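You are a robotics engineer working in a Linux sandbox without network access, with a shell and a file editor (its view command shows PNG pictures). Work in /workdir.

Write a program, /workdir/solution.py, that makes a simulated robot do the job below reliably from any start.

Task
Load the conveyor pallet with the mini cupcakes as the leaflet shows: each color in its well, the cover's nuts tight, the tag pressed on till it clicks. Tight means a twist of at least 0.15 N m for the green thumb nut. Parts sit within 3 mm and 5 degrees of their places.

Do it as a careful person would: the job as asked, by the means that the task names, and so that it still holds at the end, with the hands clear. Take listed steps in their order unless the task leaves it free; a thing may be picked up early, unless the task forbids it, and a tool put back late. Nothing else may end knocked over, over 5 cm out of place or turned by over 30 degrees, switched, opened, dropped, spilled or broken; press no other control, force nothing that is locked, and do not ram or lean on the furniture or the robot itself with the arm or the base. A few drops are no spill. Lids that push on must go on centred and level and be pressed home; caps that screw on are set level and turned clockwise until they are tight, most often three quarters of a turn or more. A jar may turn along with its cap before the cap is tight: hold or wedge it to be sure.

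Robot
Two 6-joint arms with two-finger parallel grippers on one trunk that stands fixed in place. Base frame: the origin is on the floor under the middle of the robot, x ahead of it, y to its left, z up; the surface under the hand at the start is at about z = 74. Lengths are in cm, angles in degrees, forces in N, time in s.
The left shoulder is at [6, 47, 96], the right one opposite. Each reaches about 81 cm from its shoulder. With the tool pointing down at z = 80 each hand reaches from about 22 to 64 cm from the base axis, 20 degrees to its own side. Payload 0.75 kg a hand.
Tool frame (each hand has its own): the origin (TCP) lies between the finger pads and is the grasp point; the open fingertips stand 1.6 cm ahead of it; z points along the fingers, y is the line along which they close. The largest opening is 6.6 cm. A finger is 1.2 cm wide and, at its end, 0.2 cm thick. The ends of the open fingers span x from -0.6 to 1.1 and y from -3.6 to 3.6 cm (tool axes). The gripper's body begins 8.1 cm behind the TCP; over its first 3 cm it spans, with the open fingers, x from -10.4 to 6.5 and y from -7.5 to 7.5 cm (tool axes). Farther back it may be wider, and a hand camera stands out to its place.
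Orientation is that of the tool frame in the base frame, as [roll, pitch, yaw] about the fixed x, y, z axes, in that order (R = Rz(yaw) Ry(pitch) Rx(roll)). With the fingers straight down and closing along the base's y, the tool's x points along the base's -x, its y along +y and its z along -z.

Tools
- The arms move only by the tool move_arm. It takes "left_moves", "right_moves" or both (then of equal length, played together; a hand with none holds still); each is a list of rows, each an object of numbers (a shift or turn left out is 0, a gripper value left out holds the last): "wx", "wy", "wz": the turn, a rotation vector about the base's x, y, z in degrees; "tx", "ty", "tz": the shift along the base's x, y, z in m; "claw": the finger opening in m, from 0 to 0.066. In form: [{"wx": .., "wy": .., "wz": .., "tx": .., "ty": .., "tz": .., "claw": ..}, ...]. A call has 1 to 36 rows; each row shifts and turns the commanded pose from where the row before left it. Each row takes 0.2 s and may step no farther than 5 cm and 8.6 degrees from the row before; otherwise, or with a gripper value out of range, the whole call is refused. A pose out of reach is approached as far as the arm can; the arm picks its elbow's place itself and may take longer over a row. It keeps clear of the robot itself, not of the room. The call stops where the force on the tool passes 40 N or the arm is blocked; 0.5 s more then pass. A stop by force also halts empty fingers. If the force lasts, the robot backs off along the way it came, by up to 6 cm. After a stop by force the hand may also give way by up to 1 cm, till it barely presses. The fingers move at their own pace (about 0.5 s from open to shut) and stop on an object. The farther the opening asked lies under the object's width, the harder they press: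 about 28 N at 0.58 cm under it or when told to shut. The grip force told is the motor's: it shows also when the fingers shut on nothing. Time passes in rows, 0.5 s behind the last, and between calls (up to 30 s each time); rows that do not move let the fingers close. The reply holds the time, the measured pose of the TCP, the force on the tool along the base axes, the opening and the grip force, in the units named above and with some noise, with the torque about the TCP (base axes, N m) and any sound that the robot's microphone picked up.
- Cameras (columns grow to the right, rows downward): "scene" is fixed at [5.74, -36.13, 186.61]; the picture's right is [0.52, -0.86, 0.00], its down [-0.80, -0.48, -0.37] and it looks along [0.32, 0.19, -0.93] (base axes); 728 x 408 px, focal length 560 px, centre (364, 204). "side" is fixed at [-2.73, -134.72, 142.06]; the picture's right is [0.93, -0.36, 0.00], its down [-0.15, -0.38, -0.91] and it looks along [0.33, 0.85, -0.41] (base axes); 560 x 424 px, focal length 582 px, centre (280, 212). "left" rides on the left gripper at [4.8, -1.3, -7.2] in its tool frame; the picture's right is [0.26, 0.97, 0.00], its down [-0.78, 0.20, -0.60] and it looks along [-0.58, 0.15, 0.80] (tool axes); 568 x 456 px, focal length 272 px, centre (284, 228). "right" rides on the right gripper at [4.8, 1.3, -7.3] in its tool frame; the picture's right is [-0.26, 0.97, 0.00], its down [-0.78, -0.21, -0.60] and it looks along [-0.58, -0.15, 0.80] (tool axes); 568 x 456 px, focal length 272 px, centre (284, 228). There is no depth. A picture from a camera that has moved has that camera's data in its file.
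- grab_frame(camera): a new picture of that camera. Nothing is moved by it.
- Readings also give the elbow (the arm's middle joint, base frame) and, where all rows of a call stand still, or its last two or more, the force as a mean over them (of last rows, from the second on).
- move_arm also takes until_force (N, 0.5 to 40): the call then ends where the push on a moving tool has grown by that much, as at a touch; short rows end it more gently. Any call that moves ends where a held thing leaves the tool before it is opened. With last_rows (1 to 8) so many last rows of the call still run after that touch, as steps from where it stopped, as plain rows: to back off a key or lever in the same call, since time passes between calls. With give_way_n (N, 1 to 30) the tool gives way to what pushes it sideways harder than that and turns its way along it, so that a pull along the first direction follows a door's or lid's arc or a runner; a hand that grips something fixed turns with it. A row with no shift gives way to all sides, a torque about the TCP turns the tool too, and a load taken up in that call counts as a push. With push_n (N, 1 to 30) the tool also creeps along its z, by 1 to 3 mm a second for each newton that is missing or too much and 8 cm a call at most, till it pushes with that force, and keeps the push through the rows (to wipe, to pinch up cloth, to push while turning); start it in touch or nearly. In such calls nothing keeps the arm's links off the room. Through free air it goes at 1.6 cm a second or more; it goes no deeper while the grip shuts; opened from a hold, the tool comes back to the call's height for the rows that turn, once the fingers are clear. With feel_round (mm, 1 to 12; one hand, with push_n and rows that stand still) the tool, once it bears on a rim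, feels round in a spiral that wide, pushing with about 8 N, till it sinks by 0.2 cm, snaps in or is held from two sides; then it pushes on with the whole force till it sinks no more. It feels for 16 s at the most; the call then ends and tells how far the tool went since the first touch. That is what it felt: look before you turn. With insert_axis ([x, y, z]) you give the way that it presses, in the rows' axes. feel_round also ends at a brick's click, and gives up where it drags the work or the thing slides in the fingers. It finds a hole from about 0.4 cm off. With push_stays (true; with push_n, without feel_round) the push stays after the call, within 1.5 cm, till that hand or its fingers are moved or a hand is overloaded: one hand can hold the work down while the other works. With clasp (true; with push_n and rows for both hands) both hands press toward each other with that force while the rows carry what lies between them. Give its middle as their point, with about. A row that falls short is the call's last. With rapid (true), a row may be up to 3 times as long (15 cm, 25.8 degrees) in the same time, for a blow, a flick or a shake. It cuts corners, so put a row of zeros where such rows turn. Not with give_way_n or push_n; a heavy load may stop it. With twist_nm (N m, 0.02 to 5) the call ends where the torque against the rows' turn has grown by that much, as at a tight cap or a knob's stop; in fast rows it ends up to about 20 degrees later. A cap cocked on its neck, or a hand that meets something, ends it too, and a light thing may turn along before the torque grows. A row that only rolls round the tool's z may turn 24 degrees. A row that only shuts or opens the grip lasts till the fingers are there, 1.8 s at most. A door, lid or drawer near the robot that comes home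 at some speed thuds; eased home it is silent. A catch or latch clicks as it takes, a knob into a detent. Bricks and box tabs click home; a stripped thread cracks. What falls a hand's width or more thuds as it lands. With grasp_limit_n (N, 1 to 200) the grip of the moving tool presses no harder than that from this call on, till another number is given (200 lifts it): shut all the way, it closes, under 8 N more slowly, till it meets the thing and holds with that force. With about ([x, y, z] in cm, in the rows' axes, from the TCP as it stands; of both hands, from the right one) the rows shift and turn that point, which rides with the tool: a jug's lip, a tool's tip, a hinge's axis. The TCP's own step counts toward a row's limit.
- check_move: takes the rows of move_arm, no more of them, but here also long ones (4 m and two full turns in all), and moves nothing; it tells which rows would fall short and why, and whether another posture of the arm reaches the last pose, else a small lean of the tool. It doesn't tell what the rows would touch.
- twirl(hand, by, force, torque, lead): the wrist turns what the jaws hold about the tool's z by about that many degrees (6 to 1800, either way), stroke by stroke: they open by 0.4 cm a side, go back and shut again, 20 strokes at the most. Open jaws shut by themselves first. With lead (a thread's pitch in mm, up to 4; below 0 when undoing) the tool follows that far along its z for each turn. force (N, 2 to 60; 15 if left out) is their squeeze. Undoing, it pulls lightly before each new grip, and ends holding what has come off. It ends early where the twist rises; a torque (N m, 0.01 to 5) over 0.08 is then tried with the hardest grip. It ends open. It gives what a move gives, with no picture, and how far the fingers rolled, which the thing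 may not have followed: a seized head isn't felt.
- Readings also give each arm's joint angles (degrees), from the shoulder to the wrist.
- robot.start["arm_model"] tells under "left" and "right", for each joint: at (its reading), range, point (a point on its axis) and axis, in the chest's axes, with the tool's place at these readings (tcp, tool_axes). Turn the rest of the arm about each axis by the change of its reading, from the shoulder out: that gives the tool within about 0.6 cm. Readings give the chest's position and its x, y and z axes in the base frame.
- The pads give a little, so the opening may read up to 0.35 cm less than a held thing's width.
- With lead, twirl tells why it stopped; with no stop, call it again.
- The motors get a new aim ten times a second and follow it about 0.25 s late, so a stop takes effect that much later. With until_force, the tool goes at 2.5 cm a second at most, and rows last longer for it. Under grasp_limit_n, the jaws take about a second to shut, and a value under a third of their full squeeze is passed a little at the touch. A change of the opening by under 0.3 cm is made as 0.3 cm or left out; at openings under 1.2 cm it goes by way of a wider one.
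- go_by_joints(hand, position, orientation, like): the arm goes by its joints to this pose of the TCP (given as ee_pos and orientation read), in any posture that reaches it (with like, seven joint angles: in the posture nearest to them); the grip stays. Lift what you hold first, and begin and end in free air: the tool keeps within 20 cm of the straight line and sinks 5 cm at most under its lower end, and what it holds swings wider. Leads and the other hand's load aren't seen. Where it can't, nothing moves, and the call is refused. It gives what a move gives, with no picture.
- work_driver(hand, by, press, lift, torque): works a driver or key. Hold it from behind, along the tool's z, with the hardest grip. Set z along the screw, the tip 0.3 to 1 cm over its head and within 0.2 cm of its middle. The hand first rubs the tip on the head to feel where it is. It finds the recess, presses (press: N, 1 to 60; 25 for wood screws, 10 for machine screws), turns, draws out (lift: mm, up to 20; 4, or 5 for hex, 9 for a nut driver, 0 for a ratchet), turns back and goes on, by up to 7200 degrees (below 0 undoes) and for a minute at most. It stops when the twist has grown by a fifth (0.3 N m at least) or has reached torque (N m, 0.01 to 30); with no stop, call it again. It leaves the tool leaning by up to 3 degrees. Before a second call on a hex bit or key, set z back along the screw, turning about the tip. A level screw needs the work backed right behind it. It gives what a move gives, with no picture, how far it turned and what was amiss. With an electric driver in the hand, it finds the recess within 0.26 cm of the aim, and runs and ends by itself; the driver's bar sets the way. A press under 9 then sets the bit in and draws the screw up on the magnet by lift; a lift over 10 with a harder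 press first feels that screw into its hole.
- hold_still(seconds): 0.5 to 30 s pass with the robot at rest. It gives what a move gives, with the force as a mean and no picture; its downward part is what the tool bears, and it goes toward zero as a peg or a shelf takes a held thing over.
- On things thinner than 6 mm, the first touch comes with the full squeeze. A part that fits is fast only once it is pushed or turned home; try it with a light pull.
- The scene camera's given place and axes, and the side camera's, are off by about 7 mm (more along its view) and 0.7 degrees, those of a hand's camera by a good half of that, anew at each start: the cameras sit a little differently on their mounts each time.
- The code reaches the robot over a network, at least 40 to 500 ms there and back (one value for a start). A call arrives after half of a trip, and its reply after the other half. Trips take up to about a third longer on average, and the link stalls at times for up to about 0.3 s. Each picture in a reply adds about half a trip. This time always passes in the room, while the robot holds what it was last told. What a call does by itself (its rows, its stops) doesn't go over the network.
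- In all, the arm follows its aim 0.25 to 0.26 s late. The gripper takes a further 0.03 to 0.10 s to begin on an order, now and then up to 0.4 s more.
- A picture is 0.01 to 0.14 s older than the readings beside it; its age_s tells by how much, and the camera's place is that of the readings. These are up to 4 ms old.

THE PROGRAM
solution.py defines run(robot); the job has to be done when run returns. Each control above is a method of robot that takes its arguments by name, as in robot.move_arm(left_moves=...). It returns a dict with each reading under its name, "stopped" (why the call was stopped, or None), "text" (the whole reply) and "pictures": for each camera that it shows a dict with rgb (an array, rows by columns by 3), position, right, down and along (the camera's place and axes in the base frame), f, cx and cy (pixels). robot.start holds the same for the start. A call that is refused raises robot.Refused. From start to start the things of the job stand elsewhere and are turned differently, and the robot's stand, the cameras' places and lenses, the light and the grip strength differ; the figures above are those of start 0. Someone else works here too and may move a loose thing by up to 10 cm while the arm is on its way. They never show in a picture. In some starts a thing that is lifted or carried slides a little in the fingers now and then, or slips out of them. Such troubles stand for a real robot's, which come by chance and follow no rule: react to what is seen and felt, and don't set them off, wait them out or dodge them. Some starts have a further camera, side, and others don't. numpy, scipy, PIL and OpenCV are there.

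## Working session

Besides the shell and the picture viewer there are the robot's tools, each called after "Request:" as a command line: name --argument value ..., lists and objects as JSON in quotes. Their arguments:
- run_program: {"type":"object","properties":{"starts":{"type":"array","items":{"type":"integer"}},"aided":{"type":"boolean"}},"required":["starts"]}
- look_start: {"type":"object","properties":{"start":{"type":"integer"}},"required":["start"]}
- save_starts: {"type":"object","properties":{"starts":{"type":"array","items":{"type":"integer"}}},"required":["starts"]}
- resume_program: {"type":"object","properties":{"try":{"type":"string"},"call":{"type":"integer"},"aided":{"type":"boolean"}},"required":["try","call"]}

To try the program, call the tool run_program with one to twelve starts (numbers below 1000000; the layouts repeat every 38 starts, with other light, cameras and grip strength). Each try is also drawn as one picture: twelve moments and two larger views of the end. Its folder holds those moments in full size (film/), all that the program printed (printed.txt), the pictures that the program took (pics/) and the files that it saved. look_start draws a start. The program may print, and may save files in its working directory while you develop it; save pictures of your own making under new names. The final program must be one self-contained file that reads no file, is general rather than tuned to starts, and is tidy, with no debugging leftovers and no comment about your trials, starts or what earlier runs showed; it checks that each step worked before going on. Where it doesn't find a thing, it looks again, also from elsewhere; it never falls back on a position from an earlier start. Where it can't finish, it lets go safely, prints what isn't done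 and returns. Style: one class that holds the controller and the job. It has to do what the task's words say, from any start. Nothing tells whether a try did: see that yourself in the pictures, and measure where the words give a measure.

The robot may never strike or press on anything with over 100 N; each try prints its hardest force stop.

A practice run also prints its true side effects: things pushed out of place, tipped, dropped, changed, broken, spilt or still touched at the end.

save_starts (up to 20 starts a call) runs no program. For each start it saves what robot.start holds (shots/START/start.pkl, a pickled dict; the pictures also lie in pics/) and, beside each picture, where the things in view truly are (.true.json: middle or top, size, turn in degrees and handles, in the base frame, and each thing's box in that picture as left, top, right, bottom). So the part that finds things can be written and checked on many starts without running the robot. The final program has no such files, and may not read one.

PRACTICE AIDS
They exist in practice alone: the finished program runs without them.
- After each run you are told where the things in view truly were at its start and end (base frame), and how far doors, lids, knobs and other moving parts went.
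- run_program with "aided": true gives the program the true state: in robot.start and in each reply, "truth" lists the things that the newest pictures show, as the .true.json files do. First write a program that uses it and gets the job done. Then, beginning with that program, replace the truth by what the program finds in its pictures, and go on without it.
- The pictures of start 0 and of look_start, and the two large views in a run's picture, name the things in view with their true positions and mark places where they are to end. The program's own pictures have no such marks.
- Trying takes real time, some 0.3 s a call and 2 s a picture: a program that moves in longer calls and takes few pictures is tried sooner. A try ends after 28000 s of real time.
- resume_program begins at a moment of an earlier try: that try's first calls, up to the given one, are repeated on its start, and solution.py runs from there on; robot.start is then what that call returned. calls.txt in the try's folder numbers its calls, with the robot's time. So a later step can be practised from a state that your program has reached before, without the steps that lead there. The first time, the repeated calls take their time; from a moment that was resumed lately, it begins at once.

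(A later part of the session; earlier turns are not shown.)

```bash
cd /workdir && cut -c1-170 runs/017_start9/log.txt | grep -v "park\|get_ready\|aim_camera" | head -90; head -12 runs/017_start9/calls.txt | cut -c1-150
```

```text
== survey t12
   #1 search scene nest ok p0.99 l706 s1 true [48.0, -44.2, 75.8] tilt 0 off [ 0.24 -0.73  0.  ]
   #1 search scene pallet ok p1.00 l456 s2 true [49.7, -7.8, 75.9] tilt 0 off [ 0.45 -0.7  -0.  ]
   #1 search scene leaflet ok p1.00 l311 s1 
   #1 search scene cover ok p0.95 l428 s1 true [39.0, 33.7, 77.9] tilt 0 off [ 0.47 -0.65  0.  ]
   #1 search scene pink cupcake ok p1.00 l64 s0 true [27.1, -27.2, 76.7] tilt 0 off [ 0.42 -0.7   0.  ]
   #1 search scene white cupcake ok p1.00 l63 s0 true [35.5, -11.6, 76.7] tilt 0 off [ 0.34 -0.41 -0.  ]
   #1 search scene brown cupcake ok p1.00 l63 s0 true [33.2, -4.8, 76.7] tilt 0 off [ 0.48 -0.47 -0.  ]
   #1 search scene white cupcake ok p1.00 l64 s0 true [30.8, 12.9, 76.7] tilt 0 off [ 0.55 -0.55  0.  ]
   #1 search scene brown cupcake ok p1.00 l64 s0 true [28.5, 2.6, 76.7] tilt 0 off [ 0.55 -0.57 -0.  ]
   #1 search scene pink cupcake ok p1.00 l64 s0 true [26.8, -20.1, 76.7] tilt 0 off [ 0.61 -0.44  0.  ]
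   #1 search scene green nut ok p1.00 l39 s0 true [47.2, 14.5, 74.8] tilt 0 off [ 0.5  -0.58  0.  ]
   #1 search scene green nut ok p1.00 l40 s0 true [28.2, -13.9, 74.8] tilt 0 off [ 0.43 -0.53  0.  ]
   #1 search scene orange tag ok p1.00 l37 s0 true [41.5, -30.1, 74.9] tilt 0 off [ 0.5  -0.66  0.  ]
== calibrate t12 
   #2 calibrate left pallet ok p1.00 l688 s3 true [49.7, -7.8, 75.9] tilt 0 off [ 0.19 -0.11 -0.  ]
   #3 calibrate left pallet ok p1.00 l960 s1 true [49.7, -7.8, 75.9] tilt 0 off [ 0.03  0.04 -0.  ]
   #4 calibrate left pallet ok p1.00 l788 s1 true [49.7, -7.8, 75.9] tilt 0 off [-0.19  0.24 -0.  ]
   #5 calibrate left pallet ok p1.00 l839 s3 true [49.7, -7.8, 75.9] tilt 0 off [-0.09  0.18  0.  ]
   #6 calibrate left pallet ok p1.00 l792 s1 true [49.7, -7.8, 75.9] tilt 0 off [-0.18  0.29  0.  ]
== calibrate t37 
   #7 calibrate right pallet ok p1.00 l612 s7 true [49.7, -7.8, 75.9] tilt 0 off [0.14 0.46 0.  ]
   #8 calibrate right pallet ok p1.00 l621 s2 true [49.7, -7.8, 75.9] tilt 0 off [-0.08  0.28  0.  ]
   #9 calibrate right pallet ok p1.00 l868 s1 true [49.7, -7.8, 75.9] tilt 0 off [-0.12  0.25  0.  ]
   #10 calibrate right pallet ok p1.00 l758 s1 true [49.7, -7.8, 75.9] tilt 0 off [-0.26  0.22  0.  ]
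   #11 calibrate right pallet ok p1.00 l721 s0 true [49.7, -7.8, 75.9] tilt 0 off [-0.35  0.11  0.  ]
== put_aside t65 brown cupcake [-9.  3.  0.] 
== take t65 brown cupcake right lean 0 cost 0.7
t76 travel<reach_for<take right [33.04 -4.4  86.2 ] err [0.33 0.11 0.3 ] [ 0.5 -0.2 -0.1] F [-3.5, -4.4, -1.6] w 5.8 
   #12 reach_for right brown cupcake BAD p0.00 l0 s0 true [38.7, -2.0, 76.7] tilt 0 off [-5.78 -2.62 -0.  ]
== FAILED take RuntimeError("the brown cupcake isn't where it should be")
== FAILED put_aside RuntimeError("the brown cupcake isn't where it should be")
== WITHDRAW
t80 rise<withdraw<withdraw right [32.77 -4.5  89.95] err [0.02 0.07 0.1 ] [0.1 0.  0.2] F [-2.0, -2.4, -1.2] w 6.6 
== survey t85
   #13 search scene nest ok p0.99 l707 s0 true [48.0, -44.2, 75.8] tilt 0 off [-0.28  0.11 -0.  ]
   #13 search scene pallet ok p1.00 l456 s0 true [49.7, -7.8, 75.9] tilt 0 off [-0.35  0.11  0.  ]
   #13 search scene leaflet ok p1.00 l311 s0 
   #13 search scene cover ok p0.95 l426 s0 true [39.0, 33.7, 77.9] tilt 0 off [-0.44  0.08  0.  ]
   #13 search scene pink cupcake ok p1.00 l64 s0 true [27.1, -27.2, 76.7] tilt 0 off [-0.23 -0.09  0.  ]
   #13 search scene white cupcake ok p1.00 l63 s0 true [35.5, -11.6, 76.7] tilt 0 off [-0.38  0.24 -0.  ]
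   #13 search scene brown cupcake ok p1.00 l62 s0 true [38.7, -2.0, 76.7] tilt 0 off [-0.3   0.16 -0.  ]
   #13 search scene white cupcake ok p1.00 l64 s0 true [30.8, 12.9, 76.7] tilt 0 off [-0.3  0.1  0. ]
   #13 search scene brown cupcake ok p1.00 l64 s0 true [28.5, 2.6, 76.7] tilt 0 off [-0.26  0.05 -0.  ]
   #13 search scene pink cupcake ok p1.00 l64 s0 true [26.8, -20.1, 76.7] tilt 0 off [-0.1   0.16  0.  ]
   #13 search scene green nut ok p1.00 l39 s0 true [47.2, 14.5, 74.8] tilt 0 off [-0.37  0.15  0.  ]
   #13 search scene green nut ok p1.00 l40 s0 true [28.2, -13.9, 74.8] tilt 0 off [-0.33  0.09  0.  ]
   #13 search scene orange tag ok p1.00 l37 s0 true [41.5, -30.1, 74.9] tilt 0 off [-0.2   0.04  0.  ]
== put_aside t85 brown cupcake [-9.  3.  0.] 
== take t85 brown cupcake right lean 0 cost 0.7
t100 travel<reach_for<take right [38.58 -1.66 86.2 ] err [-0.03 -0.19 -0.11] [-0.2  0.2  0.3] F [3.3, 3.8, 0.8] w 5.8 
   #14 reach_for right brown cupcake ok p0.96 l229 s0 true [38.7, -2.0, 76.7] tilt 0 off [-0.3   0.18  0.  ]
t103 reach_for<take<put_aside right [38.58 -1.64 81.7 ] err [-0.12 -0.12 -0.17] [-0.3  0.4  0.1] F [4.6, 6.3, -0.2] w 5.8 
   #15 reach_for right brown cupcake ok p0.95 l291 s0 true [38.7, -2.0, 76.7] tilt 0 off [-0.31  0.15  0.  ]
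t106 reach_for<take<put_aside right [38.57 -1.67 77.2 ] err [ 0.02  0.03 -0.23] [ 0. -0. -0.] F [-0.2, -0.9, 0.1] w 5.8 
   #16 reach_for right brown cupcake ok p0.97 l338 s0 true [38.7, -2.0, 76.7] tilt 0 off [-0.32  0.12  0.  ]
t108 settle<reach_for<take right [38.55 -1.7  77.2 ] err [-0.   -0.02  0.  ] [-0.1  0.   0. ] F [1.0, 1.2, -1.6] w 5.8 
GRIP right cupcake 4.14 8.0
t112 take<put_aside<clear_up right [38.56 -1.68 80.21] err [0.11 0.12 0.39] [ 0.2 -0.3 -0. ] F [1.9, 3.9, -1.5] w 3.89 
== FAILED take RuntimeError('the brown cupcake has left the fingers')
== FAILED put_aside RuntimeError('the brown cupcake has left the fingers')
== WITHDRAW
t116 rise<withdraw<withdraw right [38.46 -1.83 83.8 ] err [-0.05 -0.03  0.23] [-0.1  0.2 -0.1] F [4.6, 6.9, -1.7] w 5.09 
== survey t121
   #17 search scene nest ok p0.99 l707 s0 true [48.0, -44.2, 75.8] tilt 0 off [-0.31  0.08 -0.  ]
   #17 search scene pallet ok p1.00 l456 s0 true [49.7, -7.8, 75.9] tilt 0 off [-0.37  0.08  0.  ]
   #17 search scene leaflet ok p1.00 l311 s0 
   #17 search scene cover ok p0.95 l425 s0 true [39.0, 33.7, 77.9] tilt 0 off [-0.46  0.04  0.  ]
   #17 search scene pink cupcake ok p1.00 l64 s0 true [27.1, -27.2, 76.7] tilt 0 off [-0.26 -0.12  0.  ]
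   #17 search scene white cupcake ok p1.00 l63 s0 true [35.5, -11.6, 76.7] tilt 0 off [-0.4   0.21 -0.  ]
   #17 search scene brown cupcake ok p1.00 l63 s0 true [38.6, -2.0, 76.7] tilt 0 off [-0.36  0.13 -0.  ]
   #17 search scene white cupcake ok p1.00 l64 s0 true [30.8, 12.9, 76.7] tilt 0 off [-0.33  0.07  0.  ]
   #17 search scene brown cupcake ok p1.00 l64 s0 true [28.5, 2.6, 76.7] tilt 0 off [-0.28  0.02 -0.  ]
   #17 search scene pink cupcake ok p1.00 l64 s0 true [26.8, -20.1, 76.7] tilt 0 off [-0.13  0.13  0.  ]
   #17 search scene green nut ok p1.00 l39 s0 true [47.2, 14.5, 74.8] tilt 0 off [-0.39  0.11  0.  ]
   #17 search scene green nut ok p1.00 l40 s0 true [28.2, -13.9, 74.8] tilt 0 off [-0.36  0.06  0.  ]
   #17 search scene orange tag ok p1.00 l37 s0 true [41.5, -30.1, 74.9] tilt 0 off [-0.22  0.01  0.  ]
== put_aside t121 brown cupcake [-9.  3.  0.] 
== take t121 brown cupcake right lean 0 cost 0.7
t136 travel<reach_for<take right [38.42 -1.69 86.2 ] err [ 0.25  0.06 -0.38] [0.  0.  0.1] F [-2.7, -6.1, -1.1] w 5.78 
   #18 reach_for right brown cupcake ok p0.96 l224 s0 true [38.6, -2.0, 76.7] tilt 0 off [-0.34  0.15  0.  ]
t139 reach_for<take<put_aside right [38.44 -1.68 81.7 ] err [ 0.12 -0.1  -0.32] [ 0.1 -0.   0. ] F [-6.3, -7.7, 0.4] w 5.78 
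   #19 reach_for right brown cupcake ok p0.95 l284 s0 true [38.6, -2.0, 76.7] tilt 0 off [-0.34  0.14  0.  ]
t142 reach_for<take<put_aside right [38.44 -1.68 77.2 ] err [ 0.   -0.14 -0.04] [-0.2  0.2  0.1] F [1.3, 2.1, -0.6] w 5.78 
   #20 reach_for right brown cupcake ok p0.97 l318 s0 true [38.6, -2.0, 76.7] tilt 0 off [-0.35  0.13  0.  ]
t145 settle<reach_for<take right [38.43 -1.7  77.2 ] err [-0.08 -0.06 -0.04] [-0.2  0.1 -0. ] F [4.3, 5.2, -0.3] w 5.78 
t146 settle<reach_for<take right [38.43 -1.7  77.2 ] err [0.04 0.1  0.05] [ 0.2 -0.1 -0.1] F [-1.8, -0.6, -0.6] w 5.78 
t148 settle<reach_for<take right [38.43 -1.7  77.2 ] err [-0.09 -0.09 -0.16] [-0.1  0.2 -0.1] F [-0.8, 0.4, 0.3] w 5.78 
GRIP right cupcake 3.89 9.3
== FAILED take RuntimeError('the right hand has no hold of the cupcake')
1 1.0 s go_by_joints
2 6.1 s move_arm
3 7.1 s go_by_joints
4 12.1 s move_arm
5 12.4 s grab_frame
6 19.1 s move_arm
7 19.4 s grab_frame
8 23.4 s move_arm
9 23.7 s grab_frame
10 29.6 s move_arm
11 30.0 s grab_frame
12 34.1 s move_arm
```

```bash
cd /workdir && wc -l src/*.py && cat src/10_head.py src/20_geom.py src/30_vision.py src/40_parts.py
```

```text
   31 src/10_head.py
  174 src/20_geom.py
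   71 src/30_vision.py
   99 src/40_parts.py
   91 src/45_fit.py
   73 src/47_find.py
  120 src/48_room.py
  281 src/50_core.py
   67 src/55_survey.py
  241 src/60_skills.py
  188 src/70_job.py
    4 src/90_run.py
 1440 total
"""Loads the conveyor pallet with mini cupcakes, as its leaflet shows.

Lengths are in cm and angles in radians unless a name says otherwise. A pose is a 4 x 4 matrix.
"""
from itertools import combinations
from types import SimpleNamespace

import cv2
import numpy as np
from scipy.spatial.transform import Rotation

inv, norm, rad = np.linalg.inv, np.linalg.norm, np.radians

TABLE = 74.0
HANDS = ("left", "right")
SIDE = {"left": 1.0, "right": -1.0}
SHOULDER = {hand: np.array([6.0, 47.0 * SIDE[hand], 96.0]) for hand in HANDS}
OTHER = dict(zip(HANDS, HANDS[::-1]))
UPPER_ARM, FOREARM, HAND_LENGTH = np.array([6.0, 0.0, 30.0]), 30.0, 20.0
REACH = 59.6                      # shoulder to wrist, with the elbow still a little bent
OPEN = 6.6
DOWN = np.diag([-1.0, 1.0, -1.0])
UP = np.array([0.0, 0.0, 1.0])

DRIFT = np.array([0.06, 0.06, 0.08, 0.15, 0.15, 0.12])     # degrees that a joint's error wanders with the posture
SAG = rad([0.0, 0.145, 0.135, 1.0, 0.75, 0.0])             # per N m of the arm's own weight
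FRICTION = rad([0.27, 0.25, 0.29, 0.06, 0.13, 0.21])
LOAD_FRICTION = rad([0.0, 0.05, 0.02, 0.0, 0.0, 0.0])

SLACK_HELD = np.r_[0.3, 0.3, 0.3, rad([4.0, 4.0, 3.0])]    # how far a thing may have shifted unnoticed
SLACK_RESTING = np.r_[0.6, 0.6, 0.0, rad([0.0, 0.0, 3.0])]

# ---------------------------------------------------------------- geometry

def rot(vector):
    return cv2.Rodrigues(np.asarray(vector, float))[0]


def rot_z(angle):
    return rot([0.0, 0.0, angle])


def rot_vector(matrix):
    return Rotation.from_matrix(matrix[:3, :3]).as_rotvec()


def frame(place=(0, 0, 0), turn=np.eye(3)):
    pose = np.eye(4)
    pose[:3, :3], pose[:3, 3] = turn, place
    return pose


def upright(place, yaw=0.0):
    return frame(place, rot_z(yaw))


def yaw_of(pose):
    return np.arctan2(pose[1, 0], pose[0, 0])


def wrap(angle, period=2 * np.pi):
    return (angle + period / 2) % period - period / 2


def apply(pose, points):
    return np.asarray(points, float) @ pose[:3, :3].T + pose[:3, 3]


def raised(pose, by):
    return frame(UP * by) @ pose


def backed(pose, by):
    return pose @ frame(-UP * by)


def nudge(step):
    return frame(step[:3], rot(step[3:]))


def twists(pose):
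    """Maps a small step in the pose's own axes to a twist about the base frame's origin."""
    turn = pose[:3, :3]
    return np.block([[turn, np.cross(pose[:3, 3], turn.T).T], [np.zeros((3, 3)), turn]])


def tool_pose(place, heading, lean=0.0):
    """Fingers down, the camera behind them as seen along the heading, the tips leaning ahead."""
    return frame(place, rot_z(heading) @ rot([0.0, -lean, 0.0]) @ DOWN)


def bearing(hand, place):
    offset = np.asarray(place)[:2] - SHOULDER[hand][:2]
    return np.arctan2(offset[1], offset[0])


def away(hand, pose):
    return norm(pose[:2, 3] - SHOULDER[hand][:2])


def nearest_hand(pose):
    return min(HANDS, key=lambda hand: away(hand, pose))


def lean_for(hand, pose):
    """Roughly the degrees by which the hand has to lean to reach there."""
    return np.degrees(np.arcsin(np.clip((away(hand, pose) - 57.5) / HAND_LENGTH, 0, 1)))


# ---------------------------------------------------------------- kinematics

def forward(hand, joints):
    """The tool's pose, and each joint's axis and a point on it."""
    pose, axes, points = frame(SHOULDER[hand]), [], []
    links = (0 * UP, UPPER_ARM, 0 * UP, FOREARM * UP, 0 * UP, HAND_LENGTH * UP)
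    for angle, axis, link in zip(joints, (2, 1, 1, 2, 1, 2), links):
        axes.append(pose[:3, axis])
        points.append(pose[:3, 3])
        pose = pose @ frame(turn=rot(angle * np.eye(3)[axis])) @ frame(link)
    return pose, np.array(axes), np.array(points)


def wrist_of(pose):
    return pose[:3, 3] - HAND_LENGTH * pose[:3, 2]


def inverse(hand, pose):
    offset = wrist_of(pose) - SHOULDER[hand]
    upper, crook = norm(UPPER_ARM), np.arctan2(UPPER_ARM[0], UPPER_ARM[2])
    bend = np.arccos(np.clip((offset @ offset - upper ** 2 - FOREARM ** 2) / (2 * upper * FOREARM), -1, 1))
    swing = np.arctan2(offset[1], offset[0])
    lift = (np.arctan2(norm(offset[:2]), offset[2]) - crook
            - np.arctan2(FOREARM * np.sin(bend), upper + FOREARM * np.cos(bend)))
    rest = (rot_z(swing) @ rot([0.0, lift + bend + crook, 0.0])).T @ pose[:3, :3]
    return np.array([swing, lift, bend + crook, np.arctan2(rest[1, 2], rest[0, 2]),
                     np.arccos(np.clip(rest[2, 2], -1, 1)), np.arctan2(rest[2, 1], -rest[2, 0])])


def reachable(hand, pose, spare=0.0):
    if not 22 < norm(wrist_of(pose) - SHOULDER[hand]) < REACH - spare:
        return False
    joints = np.degrees(inverse(hand, pose))
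    return joints[1] < 68.3 and abs(joints[3]) < 100 and 12 < joints[4] < 120 and abs(joints[5]) < 165


def jacobian(hand, joints):
    """The TCP's shift and turn for each joint."""
    pose, axes, points = forward(hand, joints)
    return np.vstack([np.cross(axes, pose[:3, 3] - points).T, axes.T])


def pose_error(goal, pose):
    return np.r_[goal[:3, 3] - pose[:3, 3], rot_vector(goal[:3, :3] @ pose[:3, :3].T)]


def row_of(step):
    return dict(zip(("tx", "ty", "tz", "wx", "wy", "wz"), np.r_[step[:3] / 100, np.degrees(step[3:])].tolist()))


def gravity_torques(hand, joints):
    """Rough torques of the arm's own weight on its joints, in N m."""
    pose, axes, points = forward(hand, joints)
    masses = (((points[1] + points[2]) / 2, 2), ((points[2] + points[4]) / 2, 4),
              (0.55 * points[4] + 0.45 * pose[:3, 3], 6))
    torques = np.zeros(6)
    for centre, count in masses:
        torques[:count] += (axes[:count] * np.cross(centre - points[:count], -0.09 * UP)).sum(1)
    return torques


def read_joints(hand, reply):
    """The joint angles, refined by the finer reading of the tool's pose."""
    mirror = -SIDE[hand]
    joints = rad(np.delete(reply[hand + "_joint angles"], 2)) * [mirror, 1, 1, mirror, 1, mirror]
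    read = frame(reply[hand + "_ee_pos"],
                 Rotation.from_euler("xyz", reply[hand + "_orientation"], degrees=True).as_matrix())
    weight = 1 / np.r_[[0.01] * 3, [0.0006] * 3]
    rows = np.vstack([weight[:, None] * jacobian(hand, joints), np.eye(6) / 0.0006])
    wanted = np.r_[weight * pose_error(read, forward(hand, joints)[0]), np.zeros(6)]
    return joints + np.linalg.lstsq(rows, wanted, rcond=None)[0]


def path_between(hand, start, goal, step):
    """Poses from start to goal, eased at both ends; the hand turns the way that its wrist can."""
    def angles(pose):
        heading, pitch, roll = Rotation.from_matrix(pose[:3, :3] @ DOWN).as_euler("ZYX")
        swing = bearing(hand, wrist_of(pose))
        return np.array([swing + wrap(heading - swing), pitch, roll])
    first, turn = angles(start), angles(goal) - angles(start)
    shift = goal[:3, 3] - start[:3, 3]
    count = int(np.ceil(1.25 * max(norm(shift) / step, norm(turn) / rad(2.0 * step + 0.5), 0.1)))
    pace = np.minimum(np.minimum(np.arange(count) + 1, count - np.arange(count)), max(1, count // 5))
    nearest = min(26, *(norm((wrist_of(pose) - SHOULDER[hand])[:2]) for pose in (start, goal)))
    poses = []
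    for part in np.cumsum(pace) / pace.sum():
        pose = frame(start[:3, 3] + part * shift,
                     Rotation.from_euler("ZYX", first + part * turn).as_matrix() @ DOWN)
        offset = wrist_of(pose) - SHOULDER[hand]
        radius = np.clip(norm(offset[:2]), nearest, np.sqrt((REACH + 0.4) ** 2 - offset[2] ** 2))
        pose[:2, 3] += offset[:2] * (radius / norm(offset[:2]) - 1)
        poses.append(pose)
    return poses


PARKED = {hand: tool_pose([1, 19.5 * SIDE[hand], 100], rad(-100) * SIDE[hand]) for hand in HANDS}

# ---------------------------------------------------------------- pictures

def project(picture, points):
    """Pixels of points given in the camera's axes."""
    depth = np.maximum(points[..., 2:], 0.5)
    return picture["f"] * points[..., :2] / depth + [picture["cx"] - 0.5, picture["cy"] - 0.5]


def sample(image, pixels):
    pixels = np.asarray(pixels, np.float32)
    return cv2.remap(image, pixels[..., 0], pixels[..., 1], cv2.INTER_LINEAR, borderMode=cv2.BORDER_REPLICATE)


def tint(rgb, name):
    """One plane of a picture in which things of the named colour stand out, on a like scale for all."""
    red, green, blue = np.moveaxis(np.asarray(rgb, np.float32), -1, 0)
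    level = red + green + blue + 45
    if name == "light":
        return np.sqrt(level / 810)
    if name == "cream":
        return np.sqrt(level / 810) + (2 * red - green - blue) / level
    return {"blue": 1.5 * (blue - red), "green": 2 * green - red - blue, "orange": 1.2 * (red - blue),
            "red": 2 * red - green - blue}[name] / level


def ring(x, y, radius, count=None):
    count = count or max(12, int(radius * 16))
    angles = 2 * np.pi * np.arange(count) / count
    return np.stack([x + radius * np.cos(angles), y + radius * np.sin(angles)], 1)


def rounded(corners, step=0.4):
    """The outline of a polygon whose corners are given as x, y and radius, counter-clockwise."""
    corners = np.array(corners, float)
    points = []
    for before, (*corner, radius), after in zip(np.roll(corners, 1, 0), corners, np.roll(corners, -1, 0)):
        back, ahead = [(other[:2] - corner) / norm(other[:2] - corner) for other in (before, after)]
        for angle in np.linspace(0, np.pi / 2, 5 if radius else 1):
            points.append(corner + radius * (back * (1 - np.sin(angle)) + ahead * (1 - np.cos(angle))))
    return np.concatenate([np.linspace(a, b, int(np.ceil(norm(b - a) / step)), endpoint=False)
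                           for a, b in zip(points, points[1:] + points[:1])])


def flat_edge(outline, z):
    """The middles and the lengthwise steps of a closed outline; the thing lies to the left of each step."""
    steps = np.roll(outline, -1, 0) - outline
    return np.c_[outline + steps / 2, np.full(len(steps), z)], np.c_[steps, np.zeros(len(steps))]


def plate_edge(outline, low, high, eye):
    """The silhouette of a plate: its lower edge where the side faces the eye, else its upper edge."""
    points, steps = flat_edge(outline, high)
    points[(np.cross(steps, UP) * (eye - points)).sum(1) > 0, 2] = low
    return points, steps


def round_edge(profile, eye, x=0.0, y=0.0):
    """The silhouette of a convex body of revolution, given as pairs of radius and height."""
    points = np.concatenate([np.c_[ring(x, y, radius, 32), np.full(32, z)] for radius, z in profile])
    along = points.mean(0) - eye
    across = np.cross(along, [0.6, 0.8, 0.01])
    axes = np.array([v / norm(v) for v in (across, np.cross(along, across), along)])
    seen = (points - eye) @ axes.T
    order = cv2.convexHull((1000 * seen[:, :2] / seen[:, 2:]).astype(np.float32), clockwise=True, returnPoints=False)
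    hull = points[order[:, 0]]
    hull = np.concatenate([np.linspace(a, b, int(np.ceil(norm(b - a) / 0.3)), endpoint=False)
                           for a, b in zip(hull, np.roll(hull, -1, 0))])
    steps = np.roll(hull, -1, 0) - hull
    return hull + steps / 2, steps


# ---------------------------------------------------------------- the parts
# A part's frame lies in the middle of its underside; the pallet's x follows its arrow. A solid is an upright
# prism with round corners: x, y, half length, half width, corner radius, bottom, top.

PALLET_TOP = 1.0
STUDS = ((13.7, 0.0), (-13.7, 0.0))
STUD_TOP = 3.8
PIN, PIN_TOP = (13.8, -5.6), 2.0
SEAT = {"cupcake": PALLET_TOP, "tag": 1.2, "nest": 1.95, "cover": 2.52, "nut": 3.0}      # heights over the table
ARROW = rounded([(-15.4, -5.77, 0), (-12.97, -5.77, 0), (-12.97, -6.68, 0), (-11.0, -5.2, 0),
                 (-12.97, -3.72, 0), (-12.97, -4.6, 0), (-15.4, -4.6, 0)])
PALLET_OUTLINE = rounded([(16, 7.8, 1.2), (-16, 7.8, 1.2), (-16, -7.8, 1.2), (16, -7.8, 1.2)])
HALF_PLATE = [(10.4, -7, 1), (10.4, -1.7, 0), (15.4, -1.7, 1), (15.4, 1.7, 1), (10.4, 1.7, 0), (10.4, 7, 1)]
PLATE_OUTLINE = rounded(HALF_PLATE + [(-x, -y, radius) for x, y, radius in HALF_PLATE])
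EAR_HOLES = [ring(x, y, 0.35)[::-1] for x, y in STUDS]
WELLS = ((-6.8, 3.4, "pink"), (0.0, 3.4, "white"), (6.8, 3.4, "brown"),          # the leaflet's step 3
         (-6.8, -3.4, "white"), (0.0, -3.4, "brown"), (6.8, -3.4, "pink"))       # and its step 4
STEPS = [[SimpleNamespace(kind=kind, colour=colour, pose=frame((x, y, SEAT[kind]))) for x, y, colour in seats]
         for kind, seats in (("nest", [(0, 0, None)]), ("cupcake", WELLS[:3]), ("cupcake", WELLS[3:]),
                             ("cover", [(0, 0, None)]), ("nut", [(*stud, "green") for stud in STUDS]),
                             ("tag", [(*PIN, "orange")]))]                       # the seats that each step fills
PROFILES = {                                                                    # radius and height
    "cupcake": ((1.7, 0), (2.26, 2.3), (1.9, 3.87), (1.2, 4.5), (0.45, 5.05)),
    "nut": ((1.15, 0), (1.37, 0.4), (1.37, 1.43), (1.12, 1.6)),
    "tag": ((1.2, 0), (1.2, 1.72), (1.12, 1.8)),
    "knob": ((1.6, 6.2), (1.6, 7.5), (1.5, 7.65)),
}
ROUGHNESS = {"cupcake": 0.1, "nut": 0.03, "leaflet": 0.15}
COLOURS = {                       # against the table: least and most brightness, red over green, green over blue
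    "pink": (1.6, 9.0, 0.38, -0.09), "white": (1.9, 9.0, 0.04, 0.06), "brown": (0.6, 0.95, 0.25, 0.08),
    "green": (1.1, 2.0, -0.6, 0.57), "orange": (1.3, 3.0, 0.62, 0.48),
}
LEAFLET_SLOPE = 0.51              # its frame lies in the middle of its foot, and it leans back along y
SOLIDS = {
    "pallet": [(0, 0, 16, 7.8, 1.2, 0, 1.0)] + [(x, y, 0.3, 0.3, 0.3, 1, STUD_TOP) for x, y in STUDS]
              + [(x, y, 0.8, 0.8, 0.8, 1, 1.9) for x, y in STUDS],
    "nest": [(0, 0, 10.4, 7, 1, 0, 0.45), (0, 0, 15.4, 1.7, 1, 0, 0.45), (0, 0, 2.5, 0.6, 0.1, 0, 3.6)],
    "cover": [(0, 0, 9.9, 6.5, 1, 0, 6.2), (0, 0, 10.4, 7, 1, 0, 0.3), (0, 0, 15.4, 1.7, 1, 0, 0.3),
              (0, 0, 1.6, 1.6, 1.6, 6, 7.8)],
    "cupcake": [(0, 0, 2.25, 2.25, 2.25, 0, 4.0), (0, 0, 1.4, 1.4, 1.4, 0, 5.3)],
    "nut": [(0, 0, 1.37, 1.37, 1.37, 0, 1.6)],
    "tag": [(0, 0, 1.2, 1.2, 1.2, 0, 1.8)],
    "hand": [(-2, 0, 11, 6, 5, -25, -5), (0, 0, 4.5, 9.5, 2, -13, -5), (0, 0, 4, 6, 2, -5, 2)],      # with room round it
    "stud": [(0, 0, 0.3, 0.3, 0.3, 0, STUD_TOP)],
    "leaflet": [(0, LEAFLET_SLOPE * z + 4, 21, 4, 0, 0, z + 3) for z in range(0, 27, 3)],
}

# The corners of a finger's two convex pieces in the tool's axes, with y counted from its inner face.
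FINGER = [np.array([(x, y, z) for x, thick, z in corners for y in (0, thick)]) for corners in (
    ((0.8, 0.15, 1.55), (-0.2, 0.15, 1.55), (2.0, 2.0, -3.0), (-2.8, 2.3, -4.3), (-2.8, 2.3, -5.2)),
    ((2.3, 2.2, -3.2), (2.9, 2.3, -3.9), (2.9, 2.3, -5.0), (2.5, 2.3, -6.5), (-2.5, 2.3, -6.5), (-2.8, 2.3, -4.3)))]


def name_of(part):
    return f"{part.colour} {part.kind}" if part.colour else part.kind


def distance_to(solids, points):
    """How far each point lies outside the solids; below zero inside."""
    nearest = np.full(points.shape[:-1], np.inf)
    for x, y, half_x, half_y, radius, low, high in solids:
        flat = np.abs(points[..., :2] - (x, y)) - (half_x - radius, half_y - radius)
        side = norm(np.maximum(flat, 0), axis=-1) + np.minimum(flat.max(-1), 0) - radius
        over = np.abs(points[..., 2] - (low + high) / 2) - (high - low) / 2
        outside = np.hypot(np.maximum(side, 0), np.maximum(over, 0))
        nearest = np.minimum(nearest, outside + np.minimum(np.maximum(side, over), 0))
    return nearest


def edges_of(thing, eye):
    """A part's edges as seen from the eye: for each the tint that is high inside it, points and steps."""
    if thing.kind == "pallet":
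        return [("light", *flat_edge(outline, PALLET_TOP)) for outline in (PALLET_OUTLINE, ARROW[::-1])]
    if thing.kind == "leaflet":
        points, steps = flat_edge(rounded([(-21, 0, 0), (21, 0, 0), (21, 8, 0), (-21, 8, 0)]), 0.0)
        points[:, 2], steps[:, 2] = points[:, 1] / LEAFLET_SLOPE, steps[:, 1] / LEAFLET_SLOPE
        return [("light", points[points[:, 1] < 7.9], steps[points[:, 1] < 7.9])]
    if thing.kind == "nest":
        wells = [ring(x, y, 2.17)[::-1] for x, y, _ in WELLS]
        return [("blue", *plate_edge(outline, 0, 0.45, eye)) for outline in [PLATE_OUTLINE] + wells]
    if thing.kind == "cover":
        return ([("light", *flat_edge(outline, 0.15)) for outline in [PLATE_OUTLINE] + EAR_HOLES]
                + [("light", *round_edge(PROFILES["knob"], eye))])
    points, steps = round_edge(PROFILES[thing.kind], eye)
    clear = points[:, 2] > (2.0 if thing.kind == "cupcake" else -1.0)
    name = {"green": "green", "orange": "orange", "white": "cream"}.get(thing.colour, "red")
    return [(name, points[clear], steps[clear])]


def finger_mask(picture, mount, opening):
    """Where a hand's own fingers stand in its picture."""
    mask = np.zeros(picture["rgb"].shape[:2], np.uint8)
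    for side in (-1, 1):
        for piece in FINGER:
            corners = apply(inv(mount), (piece + [0, opening / 2, 0]) * [1, side, 1])
            cv2.fillConvexPoly(mask, cv2.convexHull(project(picture, corners).round().astype(np.int32)), 1)
    return cv2.dilate(mask, np.ones((9, 9), np.uint8))
```

```bash
cd /workdir && cat src/45_fit.py src/47_find.py src/48_room.py
```

```text
def fit_edges(picture, thing, pose, doubt, hidden):
    """Fits a part's edges to the picture, from its expected pose in the camera's axes and that pose's
    covariance. Gives the fitted pose, what the edges tell about it, and how much of them was found."""
    height, width = picture["rgb"].shape[:2]
    planes = {}

    def visible_edges(pose):
        parts = edges_of(thing, inv(pose)[:3, 3])
        names = np.concatenate([[name] * len(points) for name, points, _ in parts])
        points, steps = (np.concatenate([part[k] for part in parts]) for k in (1, 2))
        seen = apply(pose, points)
        pixels = project(picture, seen)
        keep = (seen[:, 2] > 2) & (np.abs(pixels - [width / 2, height / 2]) < [width / 2 - 4, height / 2 - 4]).all(1)
        keep[keep] = ~hidden(points[keep], pixels[keep], pose)
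        names, points, steps, seen, pixels = (a[keep] for a in (names, points, steps, seen, pixels))
        along = project(picture, apply(pose, points + steps / 2)) - project(picture, apply(pose, points - steps / 2))
        length = norm(along, axis=1) + 1e-9
        lens = np.concatenate([np.broadcast_to(np.eye(2), (len(seen), 2, 2)), -seen[:, :2, None] / seen[:, 2:, None]], 2)
        shift = picture["f"] / seen[:, 2:, None] * lens @ pose[:3, :3]
        for name in set(names) - set(planes):
            planes[name] = tint(picture["rgb"], name)
        return SimpleNamespace(names=names, pixels=pixels, length=length, along=along / length[:, None],
                               out=along[:, ::-1] * [-1, 1] / length[:, None],
                               slope=np.concatenate([shift, np.cross(points[:, None], shift)], 2))

    def read(images, edge, pixels):
        values = np.zeros(pixels.shape[:-1], np.float32)
        for name in set(edge.names):
            values[edge.names == name] = sample(images[name], pixels[edge.names == name])
        return values

    def spread_of(edge, doubt):
        return np.sqrt(np.einsum("nai,ij,naj->n", edge.slope, doubt, edge.slope).mean())

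    edge = visible_edges(pose)
    if len(edge.names) < 8:
        return None
    rough = ROUGHNESS.get(thing.kind, 0.0) * picture["f"] / pose[2, 3]
    expected, step, cloud = pose, np.zeros(6), doubt
    chance = np.random.default_rng(0)
    for _ in range(5):
        spread = spread_of(edge, cloud)
        if spread < 1.5:
            break
        blur = np.clip(spread / 5, 1.0, 4.0)
        soft = {name: cv2.GaussianBlur(plane, (0, 0), blur) for name, plane in planes.items()}
        tries = step + chance.multivariate_normal(np.zeros(6), 1.5 * cloud, 3000, check_valid="ignore")
        pixels = edge.pixels[:, None] + (edge.slope @ tries.T).transpose(0, 2, 1)
        reach = 1.3 * blur * edge.out[:, None]
        drop = np.clip(read(soft, edge, pixels - reach) - read(soft, edge, pixels + reach), -0.05, 0.15)
        score = np.sqrt(edge.length) @ drop
        best = tries[np.argsort(-score)[:12]]
        step, cloud = best[:3].mean(0), 0.5 * np.cov(best.T) + 0.06 * cloud
    pose = expected @ nudge(step)
    firmness = inv(doubt + 1e-10 * np.eye(6))
    for radius in (7, 5, 3, 3, 2.5):
        radius += round(2 * rough)
        edge = visible_edges(pose)
        if len(edge.names) < 8:
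            return None
        offsets = np.arange(-radius - 1, radius + 1.1, 0.5)
        across = edge.pixels[:, None] + offsets[:, None] * edge.out[:, None]
        profile = sum(read(planes, edge, across + k * edge.along[:, None]) for k in (-1, 0, 1)) / 3
        drop, offsets = profile[:, :-4] - profile[:, 4:], offsets[2:-2]
        peak = np.clip(np.argmax(drop * np.exp(-0.5 * (offsets / radius) ** 2), 1), 1, len(offsets) - 2)
        before, strength, after = (drop[np.arange(len(peak)), peak + k] for k in (-1, 0, 1))
        miss = offsets[peak] + 0.5 * np.clip(0.5 * (before - after) / np.minimum(before - 2 * strength + after, -1e-6), -1, 1)
        found = strength > 0.025
        share = np.minimum(edge.length, 8) / max(8, np.minimum(edge.length, 8).sum() / (10 if rough else 40))
        rows = np.c_[np.einsum("na,nai->ni", edge.out, edge.slope), np.ones(len(miss))]
        off = own_step(expected, pose)
        scale, step = max(0.5, rough, radius / 4 - 0.1), np.zeros(7)
        for _ in range(3):
            weight = found * share / (scale ** 2 + (miss - rows @ step) ** 2)
            info, pull = rows.T @ (weight[:, None] * rows), rows.T @ (weight * miss)
            info[6, 6] += 0.4 ** -2
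            step = np.linalg.solve(info + np.pad(firmness, (0, 1)), pull - np.r_[firmness @ off, 0])
        fitted, pose = pose, pose @ nudge(step[:6])
    good = found & (np.abs(miss - rows @ step) < 1.2 + 1.5 * rough)
    return SimpleNamespace(pose=fitted, info=info[:6, :6] - np.outer(info[6, :6], info[6, :6]) / info[6, 6],
                           pull=pull[:6] - info[6, :6] * pull[6] / info[6, 6], surprise=off @ firmness @ off,
                           length=edge.length @ good, part=edge.length @ good / edge.length.sum(),
                           edge=edge, miss=miss - rows @ step, good=good, bias=step[6])


def own_step(start, goal):
    """The small step, in the start's own axes, that leads to the goal."""
    between = inv(start) @ goal
    return np.r_[between[:3, 3], rot_vector(between)]



# ---------------------------------------------------------------- finding things on the table

CELL = 0.5
GRID = np.stack(np.meshgrid(np.arange(5, 95, CELL), np.arange(-85, 75, CELL), indexing="ij"), -1)
WORK_AREA = (np.abs(GRID - (46, -5)) < (33, 65)).all(-1)


def top_view(picture, eye, image, z):
    """The image as it falls on a plane so high over the table; zero where the camera doesn't see."""
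    pixels = project(picture, apply(inv(eye), np.dstack([GRID, np.full(GRID.shape[:2], TABLE + z)])))
    return cv2.remap(image.astype(np.float32), *np.moveaxis(pixels, -1, 0).astype(np.float32), cv2.INTER_LINEAR)


def cover_up(mask, picture, pose, solids):
    """Marks in the mask what the solids hide; the pose is theirs in the camera's axes."""
    for x, y, half_x, half_y, _, low, high in solids:
        corners = apply(pose, [(x + i * (half_x + 0.5), y + j * (half_y + 0.5), z)
                               for i in (-1, 1) for j in (-1, 1) for z in (low, high)])
        cv2.fillConvexPoly(mask, cv2.convexHull(project(picture, corners).round().astype(np.int32)), 1)


def find_by_outline(picture, eye, mask, thing):
    """The pose on the table at which a large part's outline matches best, in a list that may be empty."""
    layers, whole = [], 0.0
    for name, points, steps in edges_of(thing, 1000 * UP):
        if thing.kind == "cover":           # its ears and its knob show best
            steps = steps * np.where((np.abs(points[:, :1]) > 11) | (points[:, 2:] > 5), 3, 1)
        levels = 2.5 * np.round(points[:, 2] / 2.5) if np.ptp(points[:, 2]) > 2 else 0 * points[:, 2] + points[0, 2]
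        for z in set(levels):
            plane = cv2.GaussianBlur(top_view(picture, eye, tint(picture["rgb"], name), z), (0, 0), 0.8)
            seen = cv2.erode(top_view(picture, eye, 1 - mask, z), np.ones((5, 5))) > 0.99
            rise = np.array(np.gradient(plane)).transpose(1, 2, 0) @ [1, 1j]
            layers.append((np.fft.fft2(seen * rise / np.maximum(np.abs(rise), 0.012)),
                           points[levels == z, :2] @ [1, 1j], steps[levels == z, :2] @ [1j, -1]))
        whole += norm(steps[:, :2], axis=1).sum()
    best = ({"leaflet": 0.8, "cover": 0.52}.get(thing.kind, 0.6) * whole, [])
    for yaw in rad(np.arange(*{"pallet": (0, 360), "leaflet": (-135, -45)}.get(thing.kind, (0, 180)), 3)):
        spectrum = 0
        for rises, places, inward in layers:
            places, pattern = places * np.exp(1j * yaw) / CELL, np.zeros(GRID.shape[:2], complex)
            np.add.at(pattern, (places.real.round().astype(int), places.imag.round().astype(int)), inward)
            spectrum = spectrum + rises * np.fft.fft2(pattern * np.exp(1j * yaw)).conj()
        score = np.fft.ifft2(spectrum).real * WORK_AREA * (thing.kind != "leaflet" or GRID[..., 0] > 45)
        if score.max() > best[0]:
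            best = (score.max(), [upright([*GRID[np.unravel_index(score.argmax(), score.shape)], TABLE], yaw)])
    return best[1]


def find_by_colour(picture, eye, mask, thing):
    """The poses on the table of round patches of a small part's colour and size, the best first."""
    rgb = cv2.GaussianBlur(picture["rgb"].astype(np.float32), (0, 0), 0.7) + 1
    near = (np.abs(GRID - (45, -8)) < (20, 45)).all(-1) & (top_view(picture, eye, 1 - mask, 0) > 0.99)
    table = top_view(picture, eye, rgb, 0)[near]
    if len(table) < 500:
        return []
    rgb /= np.median(table[np.argsort(table.sum(1))[len(table) // 5:len(table) // 2]], 0)
    level, (least, most, *hue) = rgb.mean(2), COLOURS[thing.colour]
    stray = norm(-np.diff(rgb, axis=2) / level[..., None] - hue, axis=2) / (0.03 + 0.05 * least + 0.2 * norm(hue))
    likeness = np.exp(-0.5 * (stray ** 2 + (np.log(level / np.clip(level, least, most)) / 0.2) ** 2)) * (1 - mask)
    radius, z = {"cupcake": (2.0, 3.8), "nut": (1.3, 1.2), "tag": (1.2, 1.3)}[thing.kind]
    away = CELL * norm(np.mgrid[-8:9, -8:9], axis=0)
    disc, around = away < 0.85 * radius, np.abs(away - radius - 1.1) < 0.4
    score = cv2.filter2D(top_view(picture, eye, likeness, z), -1, disc / disc.sum() - 1.5 * around / around.sum())
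    score *= WORK_AREA
    poses = []
    while score.max() > 0.42 and len(poses) < 6:
        distance = norm(GRID - GRID[np.unravel_index(score.argmax(), score.shape)], axis=2)
        weight = np.maximum(score - 0.6 * score.max(), 0) * (distance < radius)
        poses.append(upright([*(GRID * weight[..., None]).sum((0, 1)) / weight.sum(), TABLE]))
        score[distance < 1.6 * radius] = 0
    return poses


# ---------------------------------------------------------------- grips and room for them

def grip_data(tips, pad, width, opening, squeeze):
    """How high over the part's underside the fingers end, and at which x and z of the tool they meet it."""
    return SimpleNamespace(tips=tips, pad=np.array([pad[0], 0, pad[1]]), width=width, opening=opening, squeeze=squeeze)


GRIPS = {
    "nest": grip_data(0.85, (0.3, 0.1), 1.2, 3.0, 200),
    "cover": grip_data(6.5, (0.3, 0.85), 3.15, 4.8, 200),
    "cupcake": grip_data(1.65, (0.25, 0.85), 4.5, 5.8, 4),
    "nut": grip_data(0.3, (0.05, 0.9), 2.65, 3.9, 15),
    "tag": grip_data(0.35, (0.25, 0.9), 2.35, 3.7, 15),
    "stud": grip_data(2.6, (0.3, 0.9), 0.6, 2.4, 200),
}
TIGHT = 0.15                      # N m on a thumb nut
STROKE, TURN_OPENING = 48, 3.4    # degrees and cm that the fingers have room for beside the cover
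HEADINGS = rad(np.arange(0, 360, 15))
LEANS = np.array([0, 6, 12, 18, 24, 30, 35, 39, 42, 45])
MOST_LEAN = {"nest": 36, "cupcake": 30, "cover": 36, "nut": 0, "tag": 18}      # degrees, when a part is seated


def hold_for(kind, heading, lean):
    """The tool's pose in the axes of a part that it grips."""
    hold = tool_pose((0, 0, 0), heading, rad(lean)) @ frame(-GRIPS[kind].pad)
    return raised(hold, GRIPS[kind].tips - apply(hold, FINGER[0][0])[2])


def hand_points(opening):
    """Points on the fingers, the gripper's body, its camera and the wrist, in the tool's axes."""
    points = []
    for z in np.linspace(1.55, -6.5, 9):
        low, high, thick = (np.interp(z, (-4.3, 1.55), ends) for ends in ((-2.8, -0.2), (2.9, 0.8), (2.3, 0.2)))
        points += [((low + high) / 2 + along * (high - low) * part, side * (opening / 2 + out), z)
                   for side in (-1, 1) for part, out in ((0.5, 0), (0.32, thick)) for along in (-1, 0, 1)]
    for *xs, half_y, near, far in ((-2.5, 2.5, 7.5, 7.5, 10.5), (2.5, 6.5, 3.5, 7.2, 11), (-11, -2.5, 3.2, 9.7, 14),
                                   (-4.5, 4.5, 4.5, 14, 23)):
        points += [(x, y, -z) for x in np.linspace(*xs, 4) for y in np.linspace(-half_y, half_y, 5) for z in (near, far)]
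    return np.array(points)


def footprint(kind):
    if kind == "leaflet":
        return flat_edge(rounded([(-21, 0, 0), (21, 0, 0), (21, 19, 0), (-21, 19, 0)], 1.5), 0)[0]
    outline = {"pallet": PALLET_OUTLINE, "nest": PLATE_OUTLINE, "cover": PLATE_OUTLINE}.get(kind)
    return flat_edge(ring(0, 0, SOLIDS[kind][0][2]) if outline is None else outline, 0)[0][::3]


def gaps(poses, points, obstacles):
    """How near points that ride with the tool come, in any of the poses, to the table and to each obstacle.
    The farther a point is from the fingertips, the less sure its place, and the more room it is given."""
    margins = np.clip(0.08 * norm(points - 1.55 * UP, axis=1) - 0.25, 0, 0.7)
    points = np.array([apply(pose, points) for pose in poses])
    found = [(points[..., 2] - TABLE - margins).min()]
    for kind, pose in obstacles:
        local = apply(inv(pose), points)
        half = np.abs(np.array(SOLIDS[kind]))
        near = (np.abs(local[..., :2]) < (half[:, :2] + half[:, 2:4]).max(0) + 3).all(-1) & (local[..., 2] < half[:, 6].max() + 3)
        if near.any():
            found.append((distance_to(SOLIDS[kind], local[near]) - np.broadcast_to(margins, near.shape)[near]).min())
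    return np.array(found)


def strain(hand, pose, opening, obstacles):
    """How awkward it is to come to the pose and leave it, straight up or along the fingers; inf if it can't be."""
    poses = [pose, raised(pose, 4), backed(pose, 9), raised(pose, 2), backed(pose, 2), backed(pose, 5)]
    if not all(reachable(hand, pose) for pose in poses[:3]):
        return np.inf
    room = gaps(poses, hand_points(opening), obstacles)
    if room.min() < 0.08:
        return np.inf
    return 2 * (np.maximum(1.2 - room, 0) ** 2).sum() + (inverse(hand, pose)[5] / rad(110)) ** 2


def lean_cost(lean):
    return lean / 30 + (lean / 25) ** 2


def least_lean(*poses):
    """Roughly the lean that it takes for one hand to reach all these places."""
    return min(max(lean_for(hand, pose) for pose in poses) for hand in HANDS)


def effort(kind, start, goal):
    """Roughly how hard it is to bring a part to its seat; much harder if it has to pass from hand to hand."""
    lean = least_lean(start, goal) * (1.7 if kind == "nest" else 1)
    if lean <= 0.9 * MOST_LEAN[kind]:
        return lean_cost(lean)
    return 5 + lean_cost(least_lean(start)) + lean_cost(least_lean(goal))


def plan_carry(kind, start, goal, obstacles, seating=False, hands=HANDS):
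    """The easiest way for a hand to take a part at the start and set it down at the goal, or None.
    A round part may be set down turned by any angle, a plate by half a turn."""
    lengthwise = rad([0, 180])
    firsts = {"nest": lengthwise, "stud": HEADINGS[np.abs(np.sin(HEADINGS)) > 0.7]}.get(kind, HEADINGS)
    lasts = lengthwise if kind == "nut" and seating else firsts
    period = {"nest": np.pi, "cover": np.pi, "stud": 2 * np.pi}.get(kind)
    opening, best = GRIPS[kind].opening, SimpleNamespace(cost=np.inf)
    for lean in LEANS[LEANS <= (MOST_LEAN[kind] if seating else 90)]:
        for hand in hands:
            if lean_cost(lean) > best.cost or lean < max(lean_for(hand, start), lean_for(hand, goal)) - 8:
                continue
            taking = [strain(hand, start @ hold_for(kind, first, lean), opening, obstacles + [(kind, start)])
                      for first in firsts]
            for last in lasts if min(taking) < np.inf else ():
                setting = lean_cost(lean) + strain(hand, goal @ hold_for(kind, last, lean), opening, obstacles)
                for first, cost in zip(firsts, np.add(taking, setting)):
                    if cost < best.cost and not (period and abs(wrap(last - first, period)) > 0.01):
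                        best = SimpleNamespace(cost=cost, hand=hand, hold=hold_for(kind, first, lean),
                                               turn=upright((0, 0, 0), last - first))
    return best if best.cost < np.inf else None


def sweep_gap(pallet, shift, points):
    """How near the pallet comes to each point as it slides by the shift."""
    places = points - np.linspace(0, 1, 9)[:, None, None] * shift
    return distance_to([(0, 0, 16, 7.8, 1.2, -9, 9)], apply(inv(pallet), places)).min(0)
```

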